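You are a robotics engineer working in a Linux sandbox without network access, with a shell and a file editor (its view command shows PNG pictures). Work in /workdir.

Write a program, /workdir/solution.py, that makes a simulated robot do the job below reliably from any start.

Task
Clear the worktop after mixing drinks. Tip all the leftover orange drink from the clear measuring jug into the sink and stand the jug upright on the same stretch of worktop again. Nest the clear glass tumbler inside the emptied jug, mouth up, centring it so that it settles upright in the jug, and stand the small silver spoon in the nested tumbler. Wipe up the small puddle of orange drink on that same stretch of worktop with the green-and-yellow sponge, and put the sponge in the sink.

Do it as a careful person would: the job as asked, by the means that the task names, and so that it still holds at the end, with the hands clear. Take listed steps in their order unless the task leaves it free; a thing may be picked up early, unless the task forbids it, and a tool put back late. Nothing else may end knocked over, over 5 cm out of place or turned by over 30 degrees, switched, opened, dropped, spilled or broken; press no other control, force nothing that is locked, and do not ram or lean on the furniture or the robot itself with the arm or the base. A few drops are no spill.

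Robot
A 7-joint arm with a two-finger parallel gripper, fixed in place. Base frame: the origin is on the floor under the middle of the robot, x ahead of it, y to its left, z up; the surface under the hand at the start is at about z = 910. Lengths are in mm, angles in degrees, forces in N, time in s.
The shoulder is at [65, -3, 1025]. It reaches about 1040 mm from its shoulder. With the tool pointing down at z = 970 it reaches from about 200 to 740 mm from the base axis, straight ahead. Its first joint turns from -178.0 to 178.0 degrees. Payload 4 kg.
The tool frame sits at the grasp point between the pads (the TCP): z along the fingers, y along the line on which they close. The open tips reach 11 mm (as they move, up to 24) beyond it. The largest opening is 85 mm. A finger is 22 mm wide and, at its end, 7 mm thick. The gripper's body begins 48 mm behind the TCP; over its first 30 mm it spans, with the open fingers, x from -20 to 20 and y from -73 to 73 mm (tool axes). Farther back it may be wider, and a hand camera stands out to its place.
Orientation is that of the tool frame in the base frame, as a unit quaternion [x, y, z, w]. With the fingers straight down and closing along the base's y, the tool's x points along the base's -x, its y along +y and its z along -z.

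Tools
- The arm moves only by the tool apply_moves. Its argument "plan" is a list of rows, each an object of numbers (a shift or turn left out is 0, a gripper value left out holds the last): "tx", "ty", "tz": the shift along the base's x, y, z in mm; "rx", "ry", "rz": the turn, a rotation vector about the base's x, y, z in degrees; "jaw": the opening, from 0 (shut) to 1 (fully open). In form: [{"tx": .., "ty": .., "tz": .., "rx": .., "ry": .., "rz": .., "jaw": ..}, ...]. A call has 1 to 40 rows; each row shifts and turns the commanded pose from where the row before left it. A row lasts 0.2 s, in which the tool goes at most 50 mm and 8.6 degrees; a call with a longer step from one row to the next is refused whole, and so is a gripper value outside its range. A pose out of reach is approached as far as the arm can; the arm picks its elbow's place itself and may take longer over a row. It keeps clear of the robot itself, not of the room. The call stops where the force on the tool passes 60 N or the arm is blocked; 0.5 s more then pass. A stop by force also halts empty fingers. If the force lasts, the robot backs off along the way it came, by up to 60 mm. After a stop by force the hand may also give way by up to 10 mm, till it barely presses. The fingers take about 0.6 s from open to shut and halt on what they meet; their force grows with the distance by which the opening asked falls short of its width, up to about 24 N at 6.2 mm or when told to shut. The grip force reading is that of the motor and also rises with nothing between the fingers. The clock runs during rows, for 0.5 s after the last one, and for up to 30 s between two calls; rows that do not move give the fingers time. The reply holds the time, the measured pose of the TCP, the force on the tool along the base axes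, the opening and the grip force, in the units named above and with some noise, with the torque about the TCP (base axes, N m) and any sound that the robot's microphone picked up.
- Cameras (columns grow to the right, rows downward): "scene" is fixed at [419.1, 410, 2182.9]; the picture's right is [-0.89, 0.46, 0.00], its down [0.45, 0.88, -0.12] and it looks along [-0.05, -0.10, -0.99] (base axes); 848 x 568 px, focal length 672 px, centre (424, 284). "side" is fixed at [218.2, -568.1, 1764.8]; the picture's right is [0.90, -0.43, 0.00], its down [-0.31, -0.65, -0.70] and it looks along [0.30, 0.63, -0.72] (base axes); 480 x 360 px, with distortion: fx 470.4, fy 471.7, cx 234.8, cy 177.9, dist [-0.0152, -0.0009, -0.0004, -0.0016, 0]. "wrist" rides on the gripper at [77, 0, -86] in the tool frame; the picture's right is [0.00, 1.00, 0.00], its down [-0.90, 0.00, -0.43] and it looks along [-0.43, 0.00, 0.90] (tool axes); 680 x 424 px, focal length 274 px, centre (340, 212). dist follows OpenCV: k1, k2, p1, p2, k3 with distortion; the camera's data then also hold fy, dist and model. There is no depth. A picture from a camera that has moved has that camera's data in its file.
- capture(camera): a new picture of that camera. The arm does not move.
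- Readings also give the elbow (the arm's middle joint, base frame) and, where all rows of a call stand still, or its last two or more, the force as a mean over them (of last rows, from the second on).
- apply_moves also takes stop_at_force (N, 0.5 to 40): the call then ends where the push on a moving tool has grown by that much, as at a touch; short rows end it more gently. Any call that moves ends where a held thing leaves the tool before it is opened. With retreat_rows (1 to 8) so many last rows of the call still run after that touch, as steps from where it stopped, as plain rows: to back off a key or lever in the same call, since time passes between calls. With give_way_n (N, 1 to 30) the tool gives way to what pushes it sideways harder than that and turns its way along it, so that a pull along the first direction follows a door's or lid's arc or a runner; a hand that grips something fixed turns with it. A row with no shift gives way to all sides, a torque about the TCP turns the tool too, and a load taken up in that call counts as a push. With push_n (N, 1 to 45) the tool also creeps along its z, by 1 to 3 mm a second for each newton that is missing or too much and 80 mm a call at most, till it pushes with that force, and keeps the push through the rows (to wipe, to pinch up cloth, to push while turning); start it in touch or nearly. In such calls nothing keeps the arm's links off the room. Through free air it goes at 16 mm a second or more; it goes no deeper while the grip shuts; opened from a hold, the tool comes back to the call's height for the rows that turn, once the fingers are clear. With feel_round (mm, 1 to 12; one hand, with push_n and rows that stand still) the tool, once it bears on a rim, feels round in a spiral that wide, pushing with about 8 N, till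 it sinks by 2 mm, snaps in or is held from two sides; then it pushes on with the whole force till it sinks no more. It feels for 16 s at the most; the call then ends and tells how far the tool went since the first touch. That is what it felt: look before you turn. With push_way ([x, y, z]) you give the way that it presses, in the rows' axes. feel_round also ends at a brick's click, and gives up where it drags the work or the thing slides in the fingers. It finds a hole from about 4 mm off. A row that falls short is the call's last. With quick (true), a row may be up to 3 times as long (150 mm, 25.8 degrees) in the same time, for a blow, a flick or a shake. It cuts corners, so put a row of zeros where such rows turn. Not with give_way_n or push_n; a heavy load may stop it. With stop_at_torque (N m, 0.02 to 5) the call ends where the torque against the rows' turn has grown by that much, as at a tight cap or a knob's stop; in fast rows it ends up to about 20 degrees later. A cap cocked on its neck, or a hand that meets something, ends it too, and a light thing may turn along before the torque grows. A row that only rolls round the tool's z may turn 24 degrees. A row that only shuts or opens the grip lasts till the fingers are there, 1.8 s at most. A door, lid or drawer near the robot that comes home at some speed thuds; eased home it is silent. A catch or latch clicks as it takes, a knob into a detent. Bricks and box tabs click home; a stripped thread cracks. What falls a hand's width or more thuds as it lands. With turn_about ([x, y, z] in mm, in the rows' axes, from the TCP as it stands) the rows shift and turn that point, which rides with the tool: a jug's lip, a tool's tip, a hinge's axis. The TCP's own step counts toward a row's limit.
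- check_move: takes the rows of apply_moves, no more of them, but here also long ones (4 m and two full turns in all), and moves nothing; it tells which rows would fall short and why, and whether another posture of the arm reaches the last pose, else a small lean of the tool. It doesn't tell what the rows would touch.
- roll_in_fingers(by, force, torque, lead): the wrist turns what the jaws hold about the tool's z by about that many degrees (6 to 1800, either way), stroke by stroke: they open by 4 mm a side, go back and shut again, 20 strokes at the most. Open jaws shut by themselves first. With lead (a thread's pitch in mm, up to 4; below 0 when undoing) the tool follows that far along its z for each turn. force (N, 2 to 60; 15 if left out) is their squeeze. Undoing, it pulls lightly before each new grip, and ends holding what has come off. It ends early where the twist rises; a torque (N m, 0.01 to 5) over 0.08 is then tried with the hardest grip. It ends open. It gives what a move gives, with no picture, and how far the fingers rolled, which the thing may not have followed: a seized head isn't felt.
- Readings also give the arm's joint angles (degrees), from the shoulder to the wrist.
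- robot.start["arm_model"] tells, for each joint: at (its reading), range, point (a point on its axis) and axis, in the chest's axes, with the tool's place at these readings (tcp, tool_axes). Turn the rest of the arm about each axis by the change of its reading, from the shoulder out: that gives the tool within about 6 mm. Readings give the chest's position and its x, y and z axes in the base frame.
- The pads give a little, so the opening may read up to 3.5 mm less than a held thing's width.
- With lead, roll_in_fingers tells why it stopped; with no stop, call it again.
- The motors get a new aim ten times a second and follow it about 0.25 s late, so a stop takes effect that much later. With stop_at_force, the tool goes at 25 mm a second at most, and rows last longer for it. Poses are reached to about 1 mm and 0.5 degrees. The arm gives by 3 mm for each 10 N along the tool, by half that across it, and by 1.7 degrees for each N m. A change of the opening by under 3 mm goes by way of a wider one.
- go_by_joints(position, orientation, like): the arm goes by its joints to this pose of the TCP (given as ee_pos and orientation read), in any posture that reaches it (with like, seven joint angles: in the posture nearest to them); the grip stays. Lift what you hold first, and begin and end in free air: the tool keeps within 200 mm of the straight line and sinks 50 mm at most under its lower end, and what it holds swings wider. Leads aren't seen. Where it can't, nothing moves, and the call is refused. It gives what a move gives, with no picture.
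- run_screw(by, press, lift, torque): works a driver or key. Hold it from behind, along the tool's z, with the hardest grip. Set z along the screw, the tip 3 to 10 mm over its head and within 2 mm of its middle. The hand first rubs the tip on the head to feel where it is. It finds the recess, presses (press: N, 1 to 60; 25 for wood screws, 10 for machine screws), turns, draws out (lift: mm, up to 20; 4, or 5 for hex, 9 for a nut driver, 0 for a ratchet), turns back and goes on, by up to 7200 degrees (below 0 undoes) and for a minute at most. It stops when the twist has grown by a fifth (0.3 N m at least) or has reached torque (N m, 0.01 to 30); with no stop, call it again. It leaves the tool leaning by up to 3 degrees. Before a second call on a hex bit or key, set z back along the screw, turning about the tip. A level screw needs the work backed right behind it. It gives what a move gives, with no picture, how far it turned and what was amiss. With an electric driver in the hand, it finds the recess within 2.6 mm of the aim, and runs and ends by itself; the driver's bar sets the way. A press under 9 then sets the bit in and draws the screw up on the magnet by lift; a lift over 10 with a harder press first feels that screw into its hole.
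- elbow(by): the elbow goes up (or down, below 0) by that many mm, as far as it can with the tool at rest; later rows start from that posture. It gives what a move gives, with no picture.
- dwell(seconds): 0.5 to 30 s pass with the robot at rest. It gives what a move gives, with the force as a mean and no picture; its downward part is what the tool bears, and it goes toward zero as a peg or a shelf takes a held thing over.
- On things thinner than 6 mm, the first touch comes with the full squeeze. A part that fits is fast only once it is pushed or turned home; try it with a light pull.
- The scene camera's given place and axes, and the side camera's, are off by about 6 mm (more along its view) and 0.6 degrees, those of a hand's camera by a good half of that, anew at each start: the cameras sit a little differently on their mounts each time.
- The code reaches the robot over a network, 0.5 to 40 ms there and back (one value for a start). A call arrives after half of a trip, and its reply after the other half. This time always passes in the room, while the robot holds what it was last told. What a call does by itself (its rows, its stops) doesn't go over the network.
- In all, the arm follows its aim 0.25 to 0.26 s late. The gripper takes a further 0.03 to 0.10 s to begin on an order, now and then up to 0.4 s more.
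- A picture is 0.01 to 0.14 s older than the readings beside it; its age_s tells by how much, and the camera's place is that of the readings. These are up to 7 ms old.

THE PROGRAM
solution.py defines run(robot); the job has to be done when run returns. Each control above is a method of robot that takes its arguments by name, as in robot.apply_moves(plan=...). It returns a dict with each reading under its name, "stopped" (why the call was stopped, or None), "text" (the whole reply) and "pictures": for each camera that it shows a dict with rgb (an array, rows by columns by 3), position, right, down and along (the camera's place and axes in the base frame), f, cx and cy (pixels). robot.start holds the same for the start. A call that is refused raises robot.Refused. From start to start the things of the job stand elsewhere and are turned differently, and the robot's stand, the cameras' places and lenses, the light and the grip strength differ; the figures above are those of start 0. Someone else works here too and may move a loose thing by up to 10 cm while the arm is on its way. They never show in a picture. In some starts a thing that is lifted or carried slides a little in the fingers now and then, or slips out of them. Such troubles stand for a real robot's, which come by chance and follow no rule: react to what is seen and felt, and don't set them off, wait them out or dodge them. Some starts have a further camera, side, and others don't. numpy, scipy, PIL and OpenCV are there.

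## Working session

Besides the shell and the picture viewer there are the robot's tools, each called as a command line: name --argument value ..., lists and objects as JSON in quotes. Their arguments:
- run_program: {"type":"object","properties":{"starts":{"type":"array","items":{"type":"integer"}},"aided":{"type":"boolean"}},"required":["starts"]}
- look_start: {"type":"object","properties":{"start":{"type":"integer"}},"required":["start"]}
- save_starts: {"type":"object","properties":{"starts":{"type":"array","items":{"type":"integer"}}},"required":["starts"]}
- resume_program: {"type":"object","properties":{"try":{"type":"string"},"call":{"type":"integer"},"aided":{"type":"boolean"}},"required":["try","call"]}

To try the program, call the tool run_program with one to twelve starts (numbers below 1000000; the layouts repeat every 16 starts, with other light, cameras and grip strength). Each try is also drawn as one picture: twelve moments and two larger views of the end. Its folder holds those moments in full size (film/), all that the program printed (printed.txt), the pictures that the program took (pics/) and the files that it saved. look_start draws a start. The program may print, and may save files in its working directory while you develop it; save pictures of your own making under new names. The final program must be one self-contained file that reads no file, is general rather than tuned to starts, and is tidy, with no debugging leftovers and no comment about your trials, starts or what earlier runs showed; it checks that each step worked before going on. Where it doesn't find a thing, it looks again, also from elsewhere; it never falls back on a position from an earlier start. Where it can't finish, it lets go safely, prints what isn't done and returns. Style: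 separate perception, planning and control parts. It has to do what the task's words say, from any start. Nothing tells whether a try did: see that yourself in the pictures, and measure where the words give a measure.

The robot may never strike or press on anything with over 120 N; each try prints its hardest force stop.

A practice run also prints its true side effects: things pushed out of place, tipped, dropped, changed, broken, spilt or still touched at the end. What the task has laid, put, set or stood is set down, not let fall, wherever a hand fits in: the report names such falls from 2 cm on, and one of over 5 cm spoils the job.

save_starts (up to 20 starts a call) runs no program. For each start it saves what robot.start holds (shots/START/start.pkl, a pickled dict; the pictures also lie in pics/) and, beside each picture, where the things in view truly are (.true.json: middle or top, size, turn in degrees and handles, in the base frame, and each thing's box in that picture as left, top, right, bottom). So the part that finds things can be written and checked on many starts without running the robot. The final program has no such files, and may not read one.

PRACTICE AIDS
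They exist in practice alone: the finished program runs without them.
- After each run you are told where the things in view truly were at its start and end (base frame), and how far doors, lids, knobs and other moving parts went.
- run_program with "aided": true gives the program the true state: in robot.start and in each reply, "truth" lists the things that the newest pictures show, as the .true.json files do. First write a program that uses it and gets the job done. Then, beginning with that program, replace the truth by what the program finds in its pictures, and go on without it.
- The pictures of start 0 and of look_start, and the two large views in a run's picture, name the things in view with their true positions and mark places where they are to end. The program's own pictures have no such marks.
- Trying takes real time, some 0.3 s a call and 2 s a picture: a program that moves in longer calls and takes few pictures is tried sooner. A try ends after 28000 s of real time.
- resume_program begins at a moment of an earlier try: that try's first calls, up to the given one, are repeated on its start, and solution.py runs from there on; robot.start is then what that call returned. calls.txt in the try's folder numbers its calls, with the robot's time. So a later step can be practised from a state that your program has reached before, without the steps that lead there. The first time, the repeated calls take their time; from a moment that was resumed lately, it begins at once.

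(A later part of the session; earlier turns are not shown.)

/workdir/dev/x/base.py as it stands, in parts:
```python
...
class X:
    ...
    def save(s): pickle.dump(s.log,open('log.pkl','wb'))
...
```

run_program --starts '[200,201,202,203,204,205,206,207,208,209,210,211]' --aided false

```text
start 200: the program ran to its end; ended at 360 s after 164 calls; force stops 0; side effects: none; picture: runs/020_start200/film.png
truly, at the start (base frame, mm): sponge middle [630.0, 216.0, 926.0]; sink bowl inside top [313.0, 596.0, 740.0], turned -45.0 degrees; measuring jug middle [794.0, 157.0, 982.0], turned -60.0 degrees; sink bowl middle [314.0, 597.0, 752.0], turned -45.0 degrees; right sink unit worktop top [768.0, 135.0, 910.0], turned -45.0 degrees; tumbler middle [778.0, 452.0, 956.0], turned -156.0 degrees; spoon middle [745.0, -204.0, 919.0], turned -84.0 degrees
truly, at the end (base frame, mm): sponge middle [365.0, 492.0, 756.0]; sink bowl inside top [313.0, 596.0, 740.0], turned -45.0 degrees; measuring jug middle [587.0, 20.0, 982.0], turned -55.0 degrees; sink bowl middle [314.0, 597.0, 752.0], turned -45.0 degrees; right sink unit worktop top [768.0, 135.0, 910.0], turned -45.0 degrees; tumbler middle [578.0, 33.0, 960.0], turned -146.0 degrees; spoon middle [584.0, 13.0, 1006.0], turned 104.0 degrees; tap spout middle [424.0, 707.0, 1182.0], turned to 0.0 degrees (shut 0.0, open 60.0); tap lever middle [521.0, 720.0, 982.0], turned to -0.0 degrees (shut 0.0, open 40.0); plug middle [341.0, 892.0, 926.0], turned -45.0 degrees
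truly, parts that move: tap spout turns from 0 (shut) to 60 (open) degrees: 0 at the start, 0 to 0 on the way, 0 at the end; tap lever turns from 0 (shut) to 40 (open) degrees: -0 at the start, -0 to -0 on the way, -0 at the end; sink unit cupboard drawer slides from 0 (shut) to 475 (open) mm: 0 at the start, 0 to 0 on the way, 0 at the end
The job is done.

start 201: the program ran to its end; ended at 388 s after 169 calls; force stops 0; side effects: none; picture: runs/020_start201/film.png
truly, at the start (base frame, mm): sponge middle [542.0, 350.0, 926.0]; sink bowl inside top [242.0, 596.0, 740.0], turned -45.0 degrees; measuring jug middle [779.0, 152.0, 982.0], turned -82.0 degrees; sink bowl middle [243.0, 597.0, 752.0], turned -45.0 degrees; right sink unit worktop top [697.0, 135.0, 910.0], turned -45.0 degrees; tumbler middle [718.0, 352.0, 956.0], turned -52.0 degrees; spoon middle [597.0, 34.0, 919.0], turned -115.0 degrees
truly, at the end (base frame, mm): sponge middle [293.0, 491.0, 756.0]; sink bowl inside top [242.0, 596.0, 740.0], turned -45.0 degrees; measuring jug middle [662.0, -123.0, 982.0], turned -71.0 degrees; sink bowl middle [243.0, 597.0, 752.0], turned -45.0 degrees; right sink unit worktop top [697.0, 135.0, 910.0], turned -45.0 degrees; tumbler middle [656.0, -109.0, 960.0], turned -42.0 degrees; spoon middle [675.0, -118.0, 1006.0], turned 149.0 degrees; tap spout middle [353.0, 707.0, 1182.0], turned to 0.0 degrees (shut 0.0, open 60.0); tap lever middle [451.0, 720.0, 982.0], turned to -0.0 degrees (shut 0.0, open 40.0); plug middle [270.0, 892.0, 926.0], turned -45.0 degrees
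truly, parts that move: sink unit cupboard drawer slides from 0 (shut) to 475 (open) mm: 0 at the start, 0 to 0 on the way, 0 at the end; tap spout turns from 0 (shut) to 60 (open) degrees: 0 at the start, 0 to 0 on the way, 0 at the end; tap lever turns from 0 (shut) to 40 (open) degrees: -0 at the start, -0 to -0 on the way, -0 at the end; right sink unit sink cupboard door turns from 0 (shut) to 94 (open) degrees: 0 at the start, 0 to 0 on the way, 0 at the end
The job is done.

start 202: the program ran to its end; ended at 341 s after 145 calls; force stops 0; side effects: none; picture: runs/020_start202/film.png
truly, at the start (base frame, mm): sponge middle [663.0, 288.0, 926.0]; sink bowl inside top [278.0, 561.0, 740.0], turned -45.0 degrees; measuring jug middle [795.0, 145.0, 982.0], turned -45.0 degrees; sink bowl middle [279.0, 562.0, 752.0], turned -45.0 degrees; right sink unit worktop top [732.0, 99.0, 910.0], turned -45.0 degrees; tumbler middle [660.0, 74.0, 956.0], turned 69.0 degrees; spoon middle [825.0, -203.0, 919.0], turned -82.0 degrees
truly, at the end (base frame, mm): sponge middle [329.0, 456.0, 756.0]; sink bowl inside top [278.0, 561.0, 740.0], turned -45.0 degrees; measuring jug middle [573.0, -40.0, 982.0], turned -64.0 degrees; sink bowl middle [279.0, 562.0, 752.0], turned -45.0 degrees; right sink unit worktop top [732.0, 99.0, 910.0], turned -45.0 degrees; tumbler middle [565.0, -26.0, 960.0], turned 78.0 degrees; spoon middle [576.0, -47.0, 1008.0], turned 96.0 degrees; tap spout middle [389.0, 672.0, 1182.0], turned to 0.0 degrees (shut 0.0, open 60.0); tap lever middle [486.0, 685.0, 982.0], turned to -0.0 degrees (shut 0.0, open 40.0); plug middle [305.0, 857.0, 926.0], turned -45.0 degrees
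truly, parts that move: sink unit cupboard drawer slides from 0 (shut) to 475 (open) mm: 0 at the start, 0 to 0 on the way, 0 at the end; tap spout turns from 0 (shut) to 60 (open) degrees: 0 at the start, 0 to 0 on the way, 0 at the end; tap lever turns from 0 (shut) to 40 (open) degrees: -0 at the start, -0 to -0 on the way, -0 at the end
The job is done.

start 203: the program ran to its end; ended at 436 s after 183 calls; force stops 0; side effects: none; picture: runs/020_start203/film.png
truly, at the start (base frame, mm): sponge middle [696.0, -236.0, 926.0]; sink bowl inside top [543.0, 200.0, 740.0], turned -90.0 degrees; measuring jug middle [595.0, -471.0, 982.0], turned 92.0 degrees; sink bowl middle [544.0, 200.0, 752.0], turned -90.0 degrees; right sink unit worktop top [538.0, -447.0, 910.0], turned -90.0 degrees; tumbler middle [521.0, -234.0, 956.0], turned -126.0 degrees; spoon middle [365.0, -533.0, 919.0], turned -172.0 degrees
truly, at the end (base frame, mm): sponge middle [508.0, 91.0, 756.0]; sink bowl inside top [543.0, 200.0, 740.0], turned -90.0 degrees; measuring jug middle [346.0, -379.0, 982.0], turned 32.0 degrees; sink bowl middle [544.0, 200.0, 752.0], turned -90.0 degrees; right sink unit worktop top [538.0, -447.0, 910.0], turned -90.0 degrees; tumbler middle [332.0, -387.0, 960.0], turned 177.0 degrees; spoon middle [353.0, -387.0, 1007.0], turned -180.0 degrees; tap spout middle [700.0, 200.0, 1182.0], turned to 0.0 degrees (shut 0.0, open 60.0); tap lever middle [778.0, 140.0, 982.0], turned to -0.0 degrees (shut 0.0, open 40.0); plug middle [772.0, 390.0, 926.0], turned -90.0 degrees
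truly, parts that move: sink unit cupboard drawer slides from 0 (shut) to 475 (open) mm: 0 at the start, 0 to 0 on the way, 0 at the end; tap spout turns from 0 (shut) to 60 (open) degrees: 0 at the start, 0 to 0 on the way, 0 at the end; tap lever turns from 0 (shut) to 40 (open) degrees: -0 at the start, -0 to -0 on the way, -0 at the end; right sink unit sink cupboard door turns from 0 (shut) to 94 (open) degrees: 0 at the start, 0 to 0 on the way, 0 at the end
Trouble: the spoon slipped out of the fingers
Trouble: stopped in row 1: the held thing left the tool; the commanded pose is now the measured one
The job is done.

start 204: the program ran to its end; ended at 336 s after 145 calls; force stops 0; side effects: none; picture: runs/020_start204/film.png
truly, at the start (base frame, mm): sponge middle [596.0, -50.0, 927.0]; sink bowl inside top [593.0, 250.0, 740.0], turned -90.0 degrees; measuring jug middle [666.0, -358.0, 982.0], turned -177.0 degrees; sink bowl middle [595.0, 250.0, 752.0], turned -90.0 degrees; right sink unit worktop top [588.0, -398.0, 910.0], turned -90.0 degrees; tumbler middle [606.0, -153.0, 956.0], turned -58.0 degrees; spoon middle [501.0, -393.0, 919.0], turned 67.0 degrees
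truly, at the end (base frame, mm): sponge middle [555.0, 143.0, 756.0]; sink bowl inside top [593.0, 250.0, 740.0], turned -90.0 degrees; measuring jug middle [386.0, -351.0, 982.0], turned -103.0 degrees; sink bowl middle [595.0, 250.0, 752.0], turned -90.0 degrees; right sink unit worktop top [588.0, -398.0, 910.0], turned -90.0 degrees; tumbler middle [388.0, -335.0, 960.0], turned -73.0 degrees; spoon middle [394.0, -356.0, 1006.0], turned 102.0 degrees; tap spout middle [750.0, 250.0, 1182.0], turned to 0.0 degrees (shut 0.0, open 60.0); tap lever middle [828.0, 190.0, 982.0], turned to -0.0 degrees (shut 0.0, open 40.0); plug middle [822.0, 440.0, 926.0], turned -90.0 degrees
truly, parts that move: sink unit cupboard drawer slides from 0 (shut) to 475 (open) mm: 0 at the start, 0 to 0 on the way, 0 at the end; tap spout turns from 0 (shut) to 60 (open) degrees: 0 at the start, 0 to 0 on the way, 0 at the end; tap lever turns from 0 (shut) to 40 (open) degrees: -0 at the start, -0 to -0 on the way, -0 at the end
The job is done.

start 205: the program ran to its end; ended at 446 s after 186 calls; force stops 0; side effects: none; picture: runs/020_start205/film.png
truly, at the start (base frame, mm): sponge middle [580.0, 475.0, 926.0]; sink bowl inside top [242.0, 596.0, 740.0], turned -45.0 degrees; measuring jug middle [663.0, 242.0, 982.0], turned -124.0 degrees; sink bowl middle [243.0, 597.0, 752.0], turned -45.0 degrees; right sink unit worktop top [697.0, 135.0, 910.0], turned -45.0 degrees; tumbler middle [459.0, 349.0, 956.0], turned 26.0 degrees; spoon middle [622.0, -136.0, 919.0], turned -5.0 degrees; tap spout middle [353.0, 707.0, 1182.0], turned to 0.0 degrees (shut 0.0, open 60.0)
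truly, at the end (base frame, mm): sponge middle [295.0, 492.0, 756.0]; sink bowl inside top [242.0, 596.0, 740.0], turned -45.0 degrees; measuring jug middle [580.0, 6.0, 982.0], turned -90.0 degrees; sink bowl middle [243.0, 597.0, 752.0], turned -45.0 degrees; right sink unit worktop top [697.0, 135.0, 910.0], turned -45.0 degrees; tumbler middle [578.0, 22.0, 960.0], turned 28.0 degrees; spoon middle [560.0, 5.0, 1005.0], turned 59.0 degrees; tap spout middle [353.0, 707.0, 1182.0], turned to 0.0 degrees (shut 0.0, open 60.0); tap lever middle [451.0, 720.0, 982.0], turned to -0.0 degrees (shut 0.0, open 40.0); plug middle [270.0, 892.0, 926.0], turned -45.0 degrees
truly, parts that move: tap spout turns from 0 (shut) to 60 (open) degrees: 0 at the start, 0 to 0 on the way, 0 at the end; tap lever turns from 0 (shut) to 40 (open) degrees: -0 at the start, -0 to -0 on the way, -0 at the end
Trouble: the tumbler slipped out of the fingers
Trouble: the spoon slipped out of the fingers
The job is done.

start 206: the program ran to its end; ended at 1395 s after 543 calls; force stops 0; side effects: jug tipped; sponge was laid on the spill, not wiped over it; picture: runs/020_start206/film.png
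truly, at the start (base frame, mm): sponge middle [580.0, 407.0, 926.0]; sink bowl inside top [278.0, 631.0, 740.0], turned -45.0 degrees; measuring jug middle [777.0, 150.0, 982.0], turned -15.0 degrees; sink bowl middle [279.0, 633.0, 752.0], turned -45.0 degrees; right sink unit worktop top [732.0, 170.0, 910.0], turned -45.0 degrees; tumbler middle [701.0, 504.0, 956.0], turned -13.0 degrees; spoon middle [637.0, -9.0, 919.0], turned 15.0 degrees
truly, at the end (base frame, mm): sponge middle [580.0, 407.0, 926.0]; sink bowl inside top [278.0, 631.0, 740.0], turned -45.0 degrees; measuring jug middle [644.0, 98.0, 958.0], turned 37.0 degrees; sink bowl middle [279.0, 633.0, 752.0], turned -45.0 degrees; right sink unit worktop top [732.0, 170.0, 910.0], turned -45.0 degrees; tumbler middle [448.0, 337.0, 956.0], turned -32.0 degrees; spoon middle [638.0, -12.0, 919.0], turned 16.0 degrees
truly, parts that move: sink unit cupboard drawer slides from 0 (shut) to 475 (open) mm: 0 at the start, 0 to 0 on the way, 0 at the end; tap spout turns from 0 (shut) to 60 (open) degrees: 0 at the start, 0 to 0 on the way, 0 at the end; tap lever turns from 0 (shut) to 40 (open) degrees: -0 at the start, -0 to -0 on the way, -0 at the end
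Trouble: the jug is not where it was
Trouble: the jug is not to be seen
Trouble: the jug is not to be seen
Trouble: the jug is not to be seen
Trouble: the jug is not to be seen
Trouble: the jug is not to be seen
Trouble: the jug is not to be seen
Trouble: the jug is not to be seen
Trouble: the jug is not to be seen
Trouble: the jug is not to be seen
Trouble: the jug is not to be seen
Trouble: the jug is not to be seen
Trouble: the hand cannot get at the sponge
Trouble: the hand cannot get at the sponge
Trouble: the hand cannot get at the sponge
Trouble: the hand cannot get at the sponge
Trouble: the hand cannot get at the sponge
Trouble: the hand cannot get at the sponge
Trouble: the hand cannot get at the sponge
Trouble: the hand cannot get at the sponge
Trouble: the hand cannot get at the sponge
Trouble: the hand cannot get at the sponge
Trouble: the hand cannot get at the sponge
Trouble: the hand cannot get at the sponge
Not done: nest the tumbler in the jug; stand the spoon in the tumbler; wipe up the puddle; put the sponge in the sink.

start 207: the program ran to its end; ended at 476 s after 207 calls; force stops 0; side effects: none; picture: runs/020_start207/film.png
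truly, at the start (base frame, mm): sponge middle [558.0, -321.0, 926.0]; sink bowl inside top [593.0, 200.0, 740.0], turned -90.0 degrees; measuring jug middle [522.0, -518.0, 982.0], turned -79.0 degrees; sink bowl middle [594.0, 200.0, 752.0], turned -90.0 degrees; right sink unit worktop top [588.0, -447.0, 910.0], turned -90.0 degrees; tumbler middle [680.0, -404.0, 956.0], turned -155.0 degrees; spoon middle [324.0, -440.0, 919.0], turned 86.0 degrees; tap spout middle [750.0, 200.0, 1182.0], turned to 0.0 degrees (shut 0.0, open 60.0)
truly, at the end (base frame, mm): sponge middle [556.0, 91.0, 756.0]; sink bowl inside top [593.0, 200.0, 740.0], turned -90.0 degrees; measuring jug middle [613.0, -165.0, 982.0], turned -80.0 degrees; sink bowl middle [594.0, 200.0, 752.0], turned -90.0 degrees; right sink unit worktop top [588.0, -447.0, 910.0], turned -90.0 degrees; tumbler middle [612.0, -152.0, 960.0], turned -162.0 degrees; spoon middle [623.0, -169.0, 1007.0], turned 121.0 degrees; tap spout middle [750.0, 200.0, 1182.0], turned to 0.0 degrees (shut 0.0, open 60.0); tap lever middle [828.0, 140.0, 982.0], turned to -0.0 degrees (shut 0.0, open 40.0); plug middle [822.0, 390.0, 926.0], turned -90.0 degrees
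truly, parts that move: tap spout turns from 0 (shut) to 60 (open) degrees: 0 at the start, 0 to 0 on the way, 0 at the end; sink unit cupboard drawer slides from 0 (shut) to 475 (open) mm: 0 at the start, 0 to 0 on the way, 0 at the end; tap lever turns from 0 (shut) to 40 (open) degrees: -0 at the start, -0 to -0 on the way, -0 at the end; right sink unit sink cupboard door turns from 0 (shut) to 94 (open) degrees: 0 at the start, 0 to 0 on the way, 0 at the end
Trouble: the jug is not where it was
The job is done.

start 208: the program ran to its end; ended at 369 s after 159 calls; force stops 0; side effects: none; picture: runs/020_start208/film.png
truly, at the start (base frame, mm): sponge middle [521.0, 322.0, 926.0]; sink bowl inside top [242.0, 596.0, 740.0], turned -45.0 degrees; measuring jug middle [771.0, 85.0, 982.0], turned -110.0 degrees; sink bowl middle [243.0, 597.0, 752.0], turned -45.0 degrees; right sink unit worktop top [697.0, 135.0, 910.0], turned -45.0 degrees; tumbler middle [582.0, 115.0, 956.0], turned 133.0 degrees; spoon middle [520.0, -39.0, 919.0], turned -50.0 degrees; tap spout middle [353.0, 707.0, 1182.0], turned to 0.0 degrees (shut 0.0, open 60.0)
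truly, at the end (base frame, mm): sponge middle [297.0, 494.0, 756.0]; sink bowl inside top [242.0, 596.0, 740.0], turned -45.0 degrees; measuring jug middle [658.0, -40.0, 982.0], turned -93.0 degrees; sink bowl middle [243.0, 597.0, 752.0], turned -45.0 degrees; right sink unit worktop top [697.0, 135.0, 910.0], turned -45.0 degrees; tumbler middle [657.0, -23.0, 960.0], turned 128.0 degrees; spoon middle [667.0, -42.0, 1006.0], turned 118.0 degrees; tap spout middle [353.0, 707.0, 1182.0], turned to 0.0 degrees (shut 0.0, open 60.0); tap lever middle [451.0, 720.0, 982.0], turned to -0.0 degrees (shut 0.0, open 40.0); plug middle [270.0, 892.0, 926.0], turned -45.0 degrees
truly, parts that move: tap spout turns from 0 (shut) to 60 (open) degrees: 0 at the start, 0 to 0 on the way, 0 at the end; sink unit cupboard drawer slides from 0 (shut) to 475 (open) mm: 0 at the start, 0 to 0 on the way, 0 at the end; tap lever turns from 0 (shut) to 40 (open) degrees: -0 at the start, -0 to -0 on the way, -0 at the end; right sink unit sink cupboard door turns from 0 (shut) to 94 (open) degrees: 0 at the start, 0 to 0 on the way, 0 at the end
The job is done.

start 209: the program ran to its end; ended at 374 s after 167 calls; force stops 0; side effects: none; picture: runs/020_start209/film.png
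truly, at the start (base frame, mm): sponge middle [670.0, 450.0, 926.0]; sink bowl inside top [243.0, 667.0, 740.0], turned -45.0 degrees; measuring jug middle [773.0, 265.0, 982.0], turned -45.0 degrees; sink bowl middle [244.0, 668.0, 752.0], turned -45.0 degrees; right sink unit worktop top [697.0, 205.0, 910.0], turned -45.0 degrees; tumbler middle [646.0, 214.0, 956.0], turned 125.0 degrees; spoon middle [688.0, 77.0, 919.0], turned 61.0 degrees
truly, at the end (base frame, mm): sponge middle [294.0, 562.0, 756.0]; sink bowl inside top [243.0, 667.0, 740.0], turned -45.0 degrees; measuring jug middle [533.0, 104.0, 982.0], turned -74.0 degrees; sink bowl middle [244.0, 668.0, 752.0], turned -45.0 degrees; right sink unit worktop top [697.0, 205.0, 910.0], turned -45.0 degrees; tumbler middle [527.0, 120.0, 960.0], turned 117.0 degrees; spoon middle [543.0, 105.0, 1006.0], turned 133.0 degrees; tap spout middle [354.0, 778.0, 1182.0], turned to 0.0 degrees (shut 0.0, open 60.0); tap lever middle [451.0, 791.0, 982.0], turned to -0.0 degrees (shut 0.0, open 40.0); plug middle [270.0, 963.0, 926.0], turned -45.0 degrees
truly, parts that move: sink unit cupboard drawer slides from 0 (shut) to 475 (open) mm: 0 at the start, 0 to 0 on the way, 0 at the end; tap spout turns from 0 (shut) to 60 (open) degrees: 0 at the start, 0 to 0 on the way, 0 at the end; tap lever turns from 0 (shut) to 40 (open) degrees: -0 at the start, -0 to -0 on the way, -0 at the end
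The job is done.

start 210: the program ran to its end; ended at 320 s after 139 calls; force stops 0; side effects: none; picture: runs/020_start210/film.png
truly, at the start (base frame, mm): sponge middle [616.0, 421.0, 926.0]; sink bowl inside top [207.0, 631.0, 740.0], turned -45.0 degrees; measuring jug middle [682.0, 110.0, 982.0], turned 17.0 degrees; sink bowl middle [208.0, 633.0, 752.0], turned -45.0 degrees; right sink unit worktop top [661.0, 170.0, 910.0], turned -45.0 degrees; tumbler middle [549.0, 222.0, 956.0], turned 170.0 degrees; spoon middle [569.0, -64.0, 919.0], turned -177.0 degrees
truly, at the end (base frame, mm): sponge middle [258.0, 527.0, 756.0]; sink bowl inside top [207.0, 631.0, 740.0], turned -45.0 degrees; measuring jug middle [510.0, 75.0, 982.0], turned 128.0 degrees; sink bowl middle [208.0, 633.0, 752.0], turned -45.0 degrees; right sink unit worktop top [661.0, 170.0, 910.0], turned -45.0 degrees; tumbler middle [519.0, 62.0, 960.0], turned 165.0 degrees; spoon middle [521.0, 83.0, 1006.0], turned -94.0 degrees; tap spout middle [318.0, 743.0, 1182.0], turned to 0.0 degrees (shut 0.0, open 60.0); tap lever middle [415.0, 756.0, 982.0], turned to -0.0 degrees (shut 0.0, open 40.0); plug middle [235.0, 928.0, 926.0], turned -45.0 degrees
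truly, parts that move: sink unit cupboard drawer slides from 0 (shut) to 475 (open) mm: 0 at the start, 0 to 0 on the way, 0 at the end; tap spout turns from 0 (shut) to 60 (open) degrees: 0 at the start, 0 to 0 on the way, 0 at the end; tap lever turns from 0 (shut) to 40 (open) degrees: -0 at the start, -0 to -0 on the way, -0 at the end
The job is done.

start 211: the program ran to its end; ended at 328 s after 139 calls; force stops 0; side effects: none; picture: runs/020_start211/film.png
truly, at the start (base frame, mm): sponge middle [653.0, -104.0, 926.0]; sink bowl inside top [543.0, 250.0, 740.0], turned -90.0 degrees; measuring jug middle [555.0, -404.0, 982.0], turned -1.0 degrees; sink bowl middle [545.0, 250.0, 752.0], turned -90.0 degrees; right sink unit worktop top [538.0, -398.0, 910.0], turned -90.0 degrees; tumbler middle [429.0, -264.0, 956.0], turned -161.0 degrees; spoon middle [431.0, -682.0, 919.0], turned -51.0 degrees; tap spout middle [700.0, 250.0, 1182.0], turned to 0.0 degrees (shut 0.0, open 60.0)
truly, at the end (base frame, mm): sponge middle [504.0, 139.0, 756.0]; sink bowl inside top [543.0, 250.0, 740.0], turned -90.0 degrees; measuring jug middle [375.0, -420.0, 982.0], turned 7.0 degrees; sink bowl middle [545.0, 250.0, 752.0], turned -90.0 degrees; right sink unit worktop top [538.0, -398.0, 910.0], turned -90.0 degrees; tumbler middle [362.0, -423.0, 960.0], turned 116.0 degrees; spoon middle [381.0, -428.0, 1007.0], turned 166.0 degrees; tap spout middle [700.0, 250.0, 1182.0], turned to 0.0 degrees (shut 0.0, open 60.0); tap lever middle [778.0, 190.0, 982.0], turned to -0.0 degrees (shut 0.0, open 40.0); plug middle [772.0, 440.0, 926.0], turned -90.0 degrees
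truly, parts that move: tap spout turns from 0 (shut) to 60 (open) degrees: 0 at the start, 0 to 0 on the way, 0 at the end; sink unit cupboard drawer slides from 0 (shut) to 475 (open) mm: 0 at the start, 0 to 0 on the way, 0 at the end; tap lever turns from 0 (shut) to 40 (open) degrees: -0 at the start, -0 to -0 on the way, -0 at the end; right sink unit sink cupboard door turns from 0 (shut) to 94 (open) degrees: 0 at the start, 0 to 0 on the way, 0 at the end
The job is done.
```

```bash
cd /workdir; ls runs | tail -20; cat runs/020_start206/printed.txt; wc -l runs/020_start206/calls.txt; ls runs/020_start206/pics | head -100
```

```text
018_start83
018_start84
019_start85
019_start86
019_start87
019_start88
019_start89
019_start90
020_start200
020_start201
020_start202
020_start203
020_start204
020_start205
020_start206
020_start207
020_start208
020_start209
020_start210
020_start211
Trouble: the jug is not where it was
Trouble: the jug is not to be seen
Trouble: the jug is not to be seen
Trouble: the jug is not to be seen
Trouble: the jug is not to be seen
Trouble: the jug is not to be seen
Trouble: the jug is not to be seen
Trouble: the jug is not to be seen
Trouble: the jug is not to be seen
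Trouble: the jug is not to be seen
Trouble: the jug is not to be seen
Trouble: the jug is not to be seen
Trouble: the hand cannot get at the sponge
Trouble: the hand cannot get at the sponge
Trouble: the hand cannot get at the sponge
Trouble: the hand cannot get at the sponge
Trouble: the hand cannot get at the sponge
Trouble: the hand cannot get at the sponge
Trouble: the hand cannot get at the sponge
Trouble: the hand cannot get at the sponge
Trouble: the hand cannot get at the sponge
Trouble: the hand cannot get at the sponge
Trouble: the hand cannot get at the sponge
Trouble: the hand cannot get at the sponge
Not done: nest the tumbler in the jug; stand the spoon in the tumbler; wipe up the puddle; put the sponge in the sink.
543 runs/020_start206/calls.txt
000_scene.json
000_scene.png
000_side.json
000_side.png
000_wrist.json
000_wrist.png
001_scene.json
001_scene.png
008_wrist.json
008_wrist.png
010_wrist.json
010_wrist.png
014_wrist.json
014_wrist.png
017_wrist.json
017_wrist.png
019_wrist.json
019_wrist.png
023_wrist.json
023_wrist.png
025_wrist.json
025_wrist.png
026_scene.json
026_scene.png
033_wrist.json
033_wrist.png
035_wrist.json
035_wrist.png
043_wrist.json
043_wrist.png
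046_wrist.json
046_wrist.png
054_wrist.json
054_wrist.png
057_wrist.json
057_wrist.png
064_wrist.json
064_wrist.png
070_wrist.json
070_wrist.png
073_wrist.json
073_wrist.png
079_wrist.json
079_wrist.png
082_wrist.json
082_wrist.png
085_wrist.json
085_wrist.png
088_wrist.json
088_wrist.png
095_wrist.json
095_wrist.png
099_wrist.json
099_wrist.png
102_wrist.json
102_wrist.png
108_wrist.json
108_wrist.png
111_wrist.json
111_wrist.png
113_wrist.json
113_wrist.png
120_wrist.json
120_wrist.png
123_wrist.json
123_wrist.png
126_wrist.json
126_wrist.png
130_wrist.json
130_wrist.png
132_wrist.json
132_wrist.png
135_wrist.json
135_wrist.png
137_wrist.json
137_wrist.png
139_wrist.json
139_wrist.png
140_scene.json
140_scene.png
146_wrist.json
146_wrist.png
148_wrist.json
148_wrist.png
152_wrist.json
152_wrist.png
154_wrist.json
154_wrist.png
156_wrist.json
156_wrist.png
159_wrist.json
159_wrist.png
162_wrist.json
162_wrist.png
163_scene.json
163_scene.png
167_wrist.json
167_wrist.png
169_wrist.json
169_wrist.png
```

View /workdir/runs/020_start206/film.png

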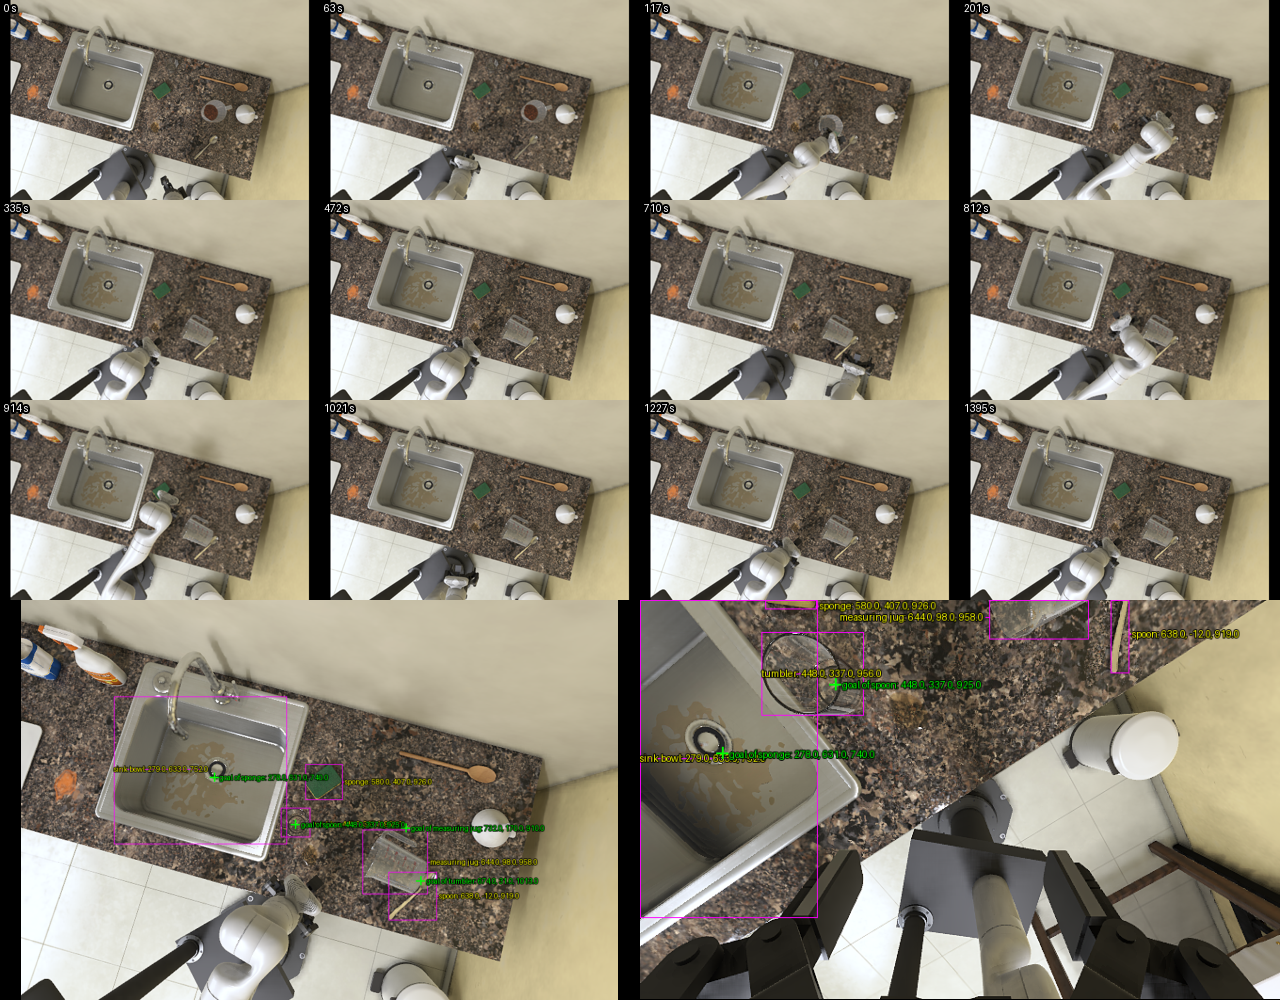

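```bash
cd /workdir; sed -n 1,150p runs/020_start206/calls.txt | cut -c1-220
```

```text
1 0.1 s capture
2 4.5 s go_by_joints
3 7.7 s go_by_joints
4 10.7 s go_by_joints
5 13.8 s go_by_joints
6 13.8 s capture
7 16.2 s go_by_joints
8 16.2 s capture
9 19.4 s go_by_joints
10 22.4 s go_by_joints
11 22.4 s capture
12 24.7 s go_by_joints
13 24.8 s capture
14 26.3 s go_by_joints
15 26.4 s capture
16 29.0 s go_by_joints
17 31.6 s go_by_joints
18 31.7 s capture
19 34.9 s go_by_joints
20 34.9 s capture
21 35.0 s capture
22 63.2 s apply_moves
23 64.2 s dwell
24 66.6 s go_by_joints
25 68.8 s go_by_joints
26 68.8 s capture
27 71.8 s apply_moves
28 71.8 s capture
29 74.1 s apply_moves
30 75.3 s apply_moves
31 76.3 s dwell
32 77.4 s apply_moves
33 79.6 s apply_moves
34 79.6 s capture
35 87.3 s apply_moves
36 87.3 s capture
37 92.6 s apply_moves
38 98.3 s apply_moves
39 101.9 s dwell
40 107.6 s apply_moves
41 107.6 s capture
42 116.9 s apply_moves
43 117.0 s capture
44 121.8 s apply_moves
45 123.8 s apply_moves
46 124.8 s apply_moves
47 125.8 s dwell
48 127.9 s apply_moves
49 127.9 s capture
50 132.2 s apply_moves
51 133.2 s dwell
52 135.6 s go_by_joints
53 137.8 s go_by_joints
54 137.8 s capture
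55 140.2 s apply_moves
56 140.2 s capture
57 142.1 s apply_moves
58 143.5 s apply_moves
59 144.5 s dwell
60 145.6 s apply_moves
61 147.0 s apply_moves
62 147.0 s capture
63 155.0 s apply_moves
64 155.0 s capture
65 159.7 s apply_moves
66 161.4 s apply_moves
67 161.4 s capture
68 167.3 s apply_moves
69 167.3 s capture
70 170.8 s apply_moves
71 172.8 s apply_moves
72 173.8 s apply_moves
73 174.8 s dwell
74 176.9 s apply_moves
75 177.0 s capture
76 180.2 s apply_moves
77 181.2 s dwell
78 184.2 s go_by_joints
79 184.2 s capture
80 186.6 s apply_moves
81 186.6 s capture
82 188.4 s apply_moves
83 189.9 s apply_moves
84 190.9 s dwell
85 191.9 s apply_moves
86 193.0 s apply_moves
87 193.0 s capture
88 200.8 s apply_moves
89 200.8 s capture
90 208.9 s apply_moves
91 209.0 s capture
92 217.8 s apply_moves
93 219.9 s apply_moves
94 220.8 s apply_moves
95 221.9 s dwell
96 224.0 s apply_moves
97 224.1 s capture
98 225.9 s apply_moves
99 228.1 s go_by_joints
100 228.1 s capture
101 231.2 s go_by_joints
102 231.3 s capture
103 234.1 s go_by_joints
104 236.7 s go_by_joints
105 239.3 s go_by_joints
106 239.4 s capture
107 241.6 s go_by_joints
108 241.6 s capture
109 244.1 s go_by_joints
110 244.1 s capture
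111 248.5 s go_by_joints
112 248.5 s capture
113 251.8 s go_by_joints
114 251.8 s capture
115 251.9 s capture
116 280.4 s apply_moves
117 283.4 s go_by_joints
118 286.2 s go_by_joints
119 289.1 s go_by_joints
120 289.1 s capture
121 291.5 s go_by_joints
122 291.6 s capture
123 293.9 s go_by_joints
124 296.9 s go_by_joints
125 296.9 s capture
126 299.2 s go_by_joints
127 299.2 s capture
128 300.8 s go_by_joints
129 300.9 s capture
130 303.6 s go_by_joints
131 306.1 s go_by_joints
132 306.1 s capture
133 308.4 s go_by_joints
134 310.6 s go_by_joints
135 310.6 s capture
136 310.6 s capture
137 334.7 s apply_moves
138 337.4 s go_by_joints
139 337.4 s capture
140 339.8 s go_by_joints
141 339.8 s capture
142 343.0 s go_by_joints
143 346.0 s go_by_joints
144 346.0 s capture
145 348.4 s go_by_joints
146 348.4 s capture
147 350.1 s go_by_joints
148 350.1 s capture
149 352.8 s go_by_joints
150 355.4 s go_by_joints
```

```bash
cd /workdir; cat src/f_job.py
```

```text
# =============================================================================================
# The job
# =============================================================================================

# Where the survey looks, in the kitchen frame, and the camera's roll and lean.
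SURVEY = [(570, -150, -70, -10), (780, -200, -50, 10), (830, -60, 20, 25), (640, 30, 0, 15), (430, 90, 0, 15),
          (390, -110, 60, 0), (400, -260, 20, 0)]
# What is added to these, survey by survey.
SURVEY_CHANGES = [(0, 0, 0, 0), (0, 0, 30, 10), (0, -20, -30, -10)]
ATTEMPTS = 12


class Worker:
    """Looks, picks up and sets down, and keeps track of where the things are."""

    def __init__(self, robot):
        self.arm, self.planner = Arm(robot), Planner(robot.start)
        self.things, self.wrist_fix, self.surveys = None, np.eye(4), 0

    # ---- Looking

    def snap(self):
        return View(self.arm.picture("wrist"), self.arm.opening, self.wrist_fix)

    def look(self, target, distance, **how):
        self.travel(self.planner.view(self.things, self.arm.held, self.arm.grasp, target, distance, **how))
        return self.snap()

    def find_worktop(self):
        views = [View(self.arm.picture("scene"))]
        for angle in (60.0, -120.0, 60.0):
            kitchen = find_kitchen(views)
            if kitchen is not None:
                return kitchen
            self.arm.go(self.arm.aim @ spin(z=angle))
            views.append(self.snap())
        raise Trouble("the worktop is not to be seen")

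    def survey(self):
        """Looks over the whole stretch of worktop, each time from other places, and finds everything anew."""
        proven = self.things is not None and self.things.puddle is not None
        known = self.things if proven else Things(self.find_worktop())
        kitchen, change = known.kitchen, SURVEY_CHANGES[self.surveys % len(SURVEY_CHANGES)]
        self.surveys += 1
        self.things = replace(known, bystanders=[(*apply(kitchen, MIDDLE)[:2], 480.0, SPOON_POST[1])])
        views = []
        for x, y, roll, lean in np.add(SURVEY, change):
            with suppress(NoPlan):
                views.append(self.look(apply(kitchen, [x, y, 0.0]), 400.0, roll=roll, lean=lean))
        if len(views) < 4:
            raise Trouble("the hand camera cannot get over the worktop")
        scene = View(self.arm.picture("scene"))
        self.wrist_fix = calibrate_wrist(views, kitchen)
        kitchen = align_kitchen(views, kitchen)
        calibrate_scene(scene, views, kitchen)
        self.things = find_things(views, scene, kitchen, known)

    def need(self, *names):
        for name in names:
            if getattr(self.things, name) is None:
                raise Trouble(f"the {name} is not to be seen")

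    def relocate(self, name, view):
        """Finds a thing again in one view. Returns the move that has carried it there, and how far."""
        before, place = getattr(self.things, name), find_again(name, view, self.things)
        if place is None:
            raise Trouble(f"the {name} is not where it was")
        setattr(self.things, name, place)
        return place @ inverse(before), apart(before, place)

    def has_slid(self, view):
        """Whether the held thing has moved in the fingers; if so, the new hold is taken over."""
        arm = self.arm
        grasp = changed_hold(arm.held, view, arm.pose, arm.grasp)
        if grasp is not None:
            arm.grasp = grasp
        return grasp is not None

    # ---- Moving

    def travel(self, plan):
        """To the start of a plan."""
        arm = self.arm
        route = self.planner.route(self.things, arm.joints, plan.joints[0], arm.opening, arm.held, arm.grasp)
        for joints in route[:-1]:
            arm.swing(self.planner.kinematics.frames(joints)[2], joints)
        arm.swing(plan.path[0], plan.joints[0])

    def rise(self):
        with suppress(NoPlan):
            self.arm.go(self.planner.way_up(self.things, self.arm.aim, self.arm.joints, self.arm.opening).path)

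    def plan(self, step):
        """The plan for a step with the thing as it is held now."""
        arm = self.arm
        return step(self.things, arm.aim[None], arm.grasp[None], arm.joints[None], np.zeros(1))

    def aimed(self, path, name):
        """The path of a pick, put right by a look at the thing."""
        move, distance = self.relocate(name, self.snap())
        if distance > 20.0:
            raise Trouble(f"the {name} has moved")
        return move @ path

    def pick_up(self, name, pick):
        arm = self.arm
        arm.set_fingers(OPENINGS[name])
        self.travel(pick)
        path = self.aimed(pick.path, name)
        with arm.retracing(path[:2]):
            if arm.feel([path[0], between(path[0], path[1], 3)[1]], 4.0):
                raise Trouble(f"the hand touched something on its way to the {name}")
            path = self.aimed(path, name)
            if name == "spoon":
                missed = arm.lower(path[1], 3.0, beyond=5.0, speed=8.0) > 5.0
            else:
                missed = arm.feel(path[1], 3.0 if name == "tumbler" else 8.0, speed=18.0)
            if missed:
                raise Trouble(f"the fingers came down on the {name}")
            arm.close_on(name, getattr(self.things, name))
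        arm.go(path[2], speed=40.0, rest=0)
        arm.go(path[3:], speed=80.0)
        self.has_slid(self.snap())

    def take(self, name):
        """Picks a thing up for its step; where it stands badly for that, brings it to a better place first."""
        for patience in (2.0, np.inf, np.inf):
            if self.arm.held == name:
                return
            self.need(name)
            pick, direct = self.planner.pick(self.things, name, self.arm.joints, patience)
            self.pick_up(name, pick)
            if not direct:
                self.put(self.planner.bring_near)
        if self.arm.held != name:
            raise NoPlan(f"the {name} cannot be taken for its step")

    def put(self, choose_way):
        """Stands the held thing on the worktop, by the way that the planner's `choose_way` gives."""
        arm, name = self.arm, self.arm.held
        for _ in range(5):
            plan = choose_way(self.things, name, arm.aim, arm.grasp, arm.joints)
            path, place = plan.path, plan.path[-1] @ inverse(arm.grasp)
            if name in KEPT_UPRIGHT:
                arm.go(path[:-2])
            else:
                self.travel(plan)
            if self.has_slid(self.snap()):
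                continue
            if arm.lower(path[-1], 2.5, beyond=25.0) < 8.0:
                arm.let_go()
                setattr(self.things, name, place)
                arm.go(backed_off(arm.aim, STANDOFF), speed=50.0)
                self.relocate(name, self.snap())
                return
            arm.go(path[-3], speed=60.0)
            if not self.has_slid(self.snap()):
                self.things.bystanders.append((*place[:2, 3], 10.0, 20.0))
        raise Trouble(f"the {name} does not come to stand")

    def clear_hand(self):
        """Sets down whatever is held, at a good place or else right where it is, and raises the hand."""
        arm = self.arm
        if arm.held:
            with suppress(Trouble, NoPlan):
                self.put(self.planner.bring_near)
        if arm.held:
            arm.feel(pose(at_height(arm.aim[:3, 3], self.things.level - SINK_DEPTH), arm.aim[:3, :3]), 2.5)
            arm.let_go()
            arm.go(backed_off(arm.aim, STANDOFF), speed=50.0)
        if self.things:
            self.rise()


class Job(Worker):
    """The steps. Each one ends with a check, and can be begun again after trouble."""

    def empty_jug(self):
        arm = self.arm
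        if self.surveys < 3:
            self.need("jug", "tumbler", "spoon", "sponge", "puddle")
        self.take("jug")
        for _ in range(5):
            path = self.plan(self.planner.pour).path
            arm.go(path[:10])
            if self.has_slid(self.snap()):
                continue
            with arm.retracing(path[9:]):
                arm.go(path[10:14], turning=25.0, rest=0)
                arm.go(path[14:], turning=12.0)
                arm.rest(3.0)
            arm.go(path[-2:8:-1])
            view = self.snap()
            self.has_slid(view)
            if drink_left(view, arm.pose @ inverse(arm.grasp)) < 0.15:
                return
        raise Trouble("there is still drink in the jug")

    def move_jug(self):
        if self.arm.held != "jug":
            picks = self.planner.picks_to_fetch(self.things, "jug")
            self.pick_up("jug", self.planner.with_route(self.things, "jug", picks, self.arm.joints)[0])
        self.put(self.planner.stand_jug)

    def stand_jug(self):
        """Sets the held jug down; or moves the standing jug, if it would block one of the steps to come."""
        self.need("jug")
        if self.arm.held == "jug" or not self.arm.held and self.planner.outlook(self.things) >= HOPELESS:
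            self.move_jug()

    def take_for_jug(self, name):
        """Like take; where the jug stands badly for this step or a later one, that is moved first."""
        self.stand_jug()
        try:
            self.take(name)
        except NoPlan:
            if self.arm.held:
                raise
            self.move_jug()
            self.take(name)

    def look_at_jug(self, **how):
        return self.look(self.things.jug[:3, 3] + 100.0 * UP, 270.0, **how)

    def see_nested(self, view):
        self.relocate("jug", view)
        self.things.tumbler, self.things.nested = None, find_nested([view], self.things)
        if self.things.nested is None:
            raise Trouble("the tumbler does not stand in the jug")

    def nest_tumbler(self):
        arm = self.arm
        if self.things.nested is not None:
            return
        self.take_for_jug("tumbler")
        for _ in range(6):
            path, jug = self.plan(self.planner.nest).path, self.things.jug
            arm.go(path[:9], speed=100.0)
            view = self.snap()
            slid, (_, moved) = self.has_slid(view), self.relocate("jug", view)
            if slid or moved > 8.0:
                continue
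            path = pose((self.things.jug - jug)[:3, 3]) @ path[8:]
            with arm.retracing(path):
                if arm.lower(path, 3.0, beyond=45.0) < 0.0:
                    arm.let_go()
                    arm.unwedge("tumbler")
            arm.go(path[::-1][1:], speed=60.0)
            if not arm.held:
                return self.see_nested(self.snap())
        raise Trouble("the tumbler does not go into the jug")

    def stand_spoon(self):
        arm = self.arm
        if self.things.spoon_stands:
            return
        if self.things.nested is None:
            raise Trouble("the tumbler is not to be seen in the jug")
        self.take_for_jug("spoon")
        for _ in range(4):
            self.see_nested(self.look_at_jug(high=14.0, aside=25.0))
            plan = self.plan(self.planner.stand)
            self.travel(plan)
            if not self.has_slid(self.snap()):
                break
        with arm.retracing(plan.path):
            if not -9.0 < arm.lower(plan.path, 1.5, beyond=14.0) < 15.0:
                raise Trouble("the spoon does not go into the tumbler")
        arm.let_go()
        arm.go([arm.aim @ shift(z=-60.0), shift(z=50.0) @ arm.aim @ shift(z=-60.0)], speed=40.0)
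        self.things.spoon, self.things.spoon_stands = None, True
        views = [self.look_at_jug(lean=lean) for lean in (35.0, 0.0)]
        self.see_nested(views[-1])
        if not spoon_stands(views, self.things):
            raise Trouble("the spoon does not stand in the tumbler")

    def wipe_puddle(self):
        arm = self.arm
        self.need("puddle")
        self.take("sponge")
        puddle = self.things.puddle
        for _ in range(4):
            plan = self.plan(self.planner.wipe)
            self.travel(plan)
            with arm.retracing(plan.path[:2]):
                height = arm.lower(plan.path[1], 4.0, beyond=20.0)
                if abs(height) > 15.0:
                    raise Trouble("the sponge does not come to bear on the worktop")
                middle, *ends = shift(z=height - 1.0) @ plan.path[1:]
                arm.go(ends[:2] * 3 + [middle] + ends[2:] * 2 + [middle], speed=70.0)
            arm.go(plan.path[0], speed=80.0)
            views = [self.look(puddle[:3, 3], 260.0, high=16.0, aside=aside, lean=lean)
                     for aside, lean in ((30.0, 0.0), (-30.0, 10.0))]
            views = [view.without(hull("sponge", view.tool @ inverse(arm.grasp)), 9) for view in views]
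            if puddle_left(views, self.things) < 0.14:
                return
        raise Trouble("some of the puddle is left")

    def lay_sponge_in_sink(self):
        arm, kitchen = self.arm, self.things.kitchen
        if arm.held or self.things.sponge is not None:
            self.take("sponge")
            plan = self.planner.into_sink(self.things, arm.grasp, arm.joints)
            self.travel(plan)
            with arm.retracing(plan.path):
                arm.go(shift(z=45.0) @ plan.path[-1], speed=100.0)
                if arm.lower(plan.path[-1], 2.0, beyond=20.0) > 20.0:
                    raise Trouble("the sponge met something in the sink")
                arm.let_go()
            arm.go(plan.path[0])
            self.things.sponge = None
        if not sponge_in_sink(self.look(apply(kitchen, [0.0, -40.0, -SINK_DEPTH]), 420.0), kitchen):
            raise Trouble("the sponge is not to be seen in the sink")

    def attempt(self, step, afresh):
        """Tries a step till it works. After trouble the hand is cleared and everything is looked at anew."""
        for _ in range(ATTEMPTS):
            try:
                if afresh:
                    self.clear_hand()
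                    self.survey()
                step()
                return True
            except (Trouble, NoPlan) as trouble:
                print(f"Trouble: {trouble}")
                afresh = True
        return False

    def do(self):
        """Returns what isn't done. A step that fails takes the rest of its chore with it."""
        chores = [[(self.empty_jug, "tip the drink into the sink"),
                   (self.stand_jug, "stand the jug on the worktop"),
                   (self.nest_tumbler, "nest the tumbler in the jug"),
                   (self.stand_spoon, "stand the spoon in the tumbler")],
                  [(self.wipe_puddle, "wipe up the puddle"),
                   (self.lay_sponge_in_sink, "put the sponge in the sink")]]
        undone, afresh = [], True
        for chore in chores:
            for k, (step, _) in enumerate(chore):
                afresh = not self.attempt(step, afresh)
                if afresh:
                    undone += [words for _, words in chore[k:]]
                    break
        with suppress(Trouble):
            self.clear_hand()
        return undone


def run(robot):
    undone = Job(robot).do()
    print("Not done: " + "; ".join(undone) + "." if undone else "The job is done.")
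```

```bash
cd /workdir; ls runs/020_start206/pics/*.png | sed 's/.*\///' | tr '\n' ' ' | cut -c1-900; cat > /tmp/m.py <<'E'
import sys
from PIL import Image, ImageDraw
d=sys.argv[1]; names=sys.argv[3:]
cols=2
W,H=680,424
im=Image.new('RGB',(W*cols,H*((len(names)+cols-1)//cols)))
for i,n in enumerate(names):
    p=Image.open(f'{d}/pics/{n}.png').convert('RGB').resize((W,H))
    ImageDraw.Draw(p).text((5,5),n,fill=(255,255,0))
    im.paste(p,((i%cols)*W,(i//cols)*H))
im.save(sys.argv[2])
E
python3 /tmp/m.py runs/020_start206 view/m.png 095_wrist 099_wrist 102_wrist 108_wrist 111_wrist 113_wrist 120_wrist 123_wrist
```

```text
000_scene.png 000_side.png 000_wrist.png 001_scene.png 008_wrist.png 010_wrist.png 014_wrist.png 017_wrist.png 019_wrist.png 023_wrist.png 025_wrist.png 026_scene.png 033_wrist.png 035_wrist.png 043_wrist.png 046_wrist.png 054_wrist.png 057_wrist.png 064_wrist.png 070_wrist.png 073_wrist.png 079_wrist.png 082_wrist.png 085_wrist.png 088_wrist.png 095_wrist.png 099_wrist.png 102_wrist.png 108_wrist.png 111_wrist.png 113_wrist.png 120_wrist.png 123_wrist.png 126_wrist.png 130_wrist.png 132_wrist.png 135_wrist.png 137_wrist.png 139_wrist.png 140_scene.png 146_wrist.png 148_wrist.png 152_wrist.png 154_wrist.png 156_wrist.png 159_wrist.png 162_wrist.png 163_scene.png 167_wrist.png 169_wrist.png 172_wrist.png 174_wrist.png 176_wrist.png 180_wrist.png 182_wrist.png 183_scene.png 188_wrist.png 190_wrist.png 194_wrist.png 196_wrist.png 199_wrist.png 201_wrist.png 203_wrist.png 204_scene.png 210_w
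```

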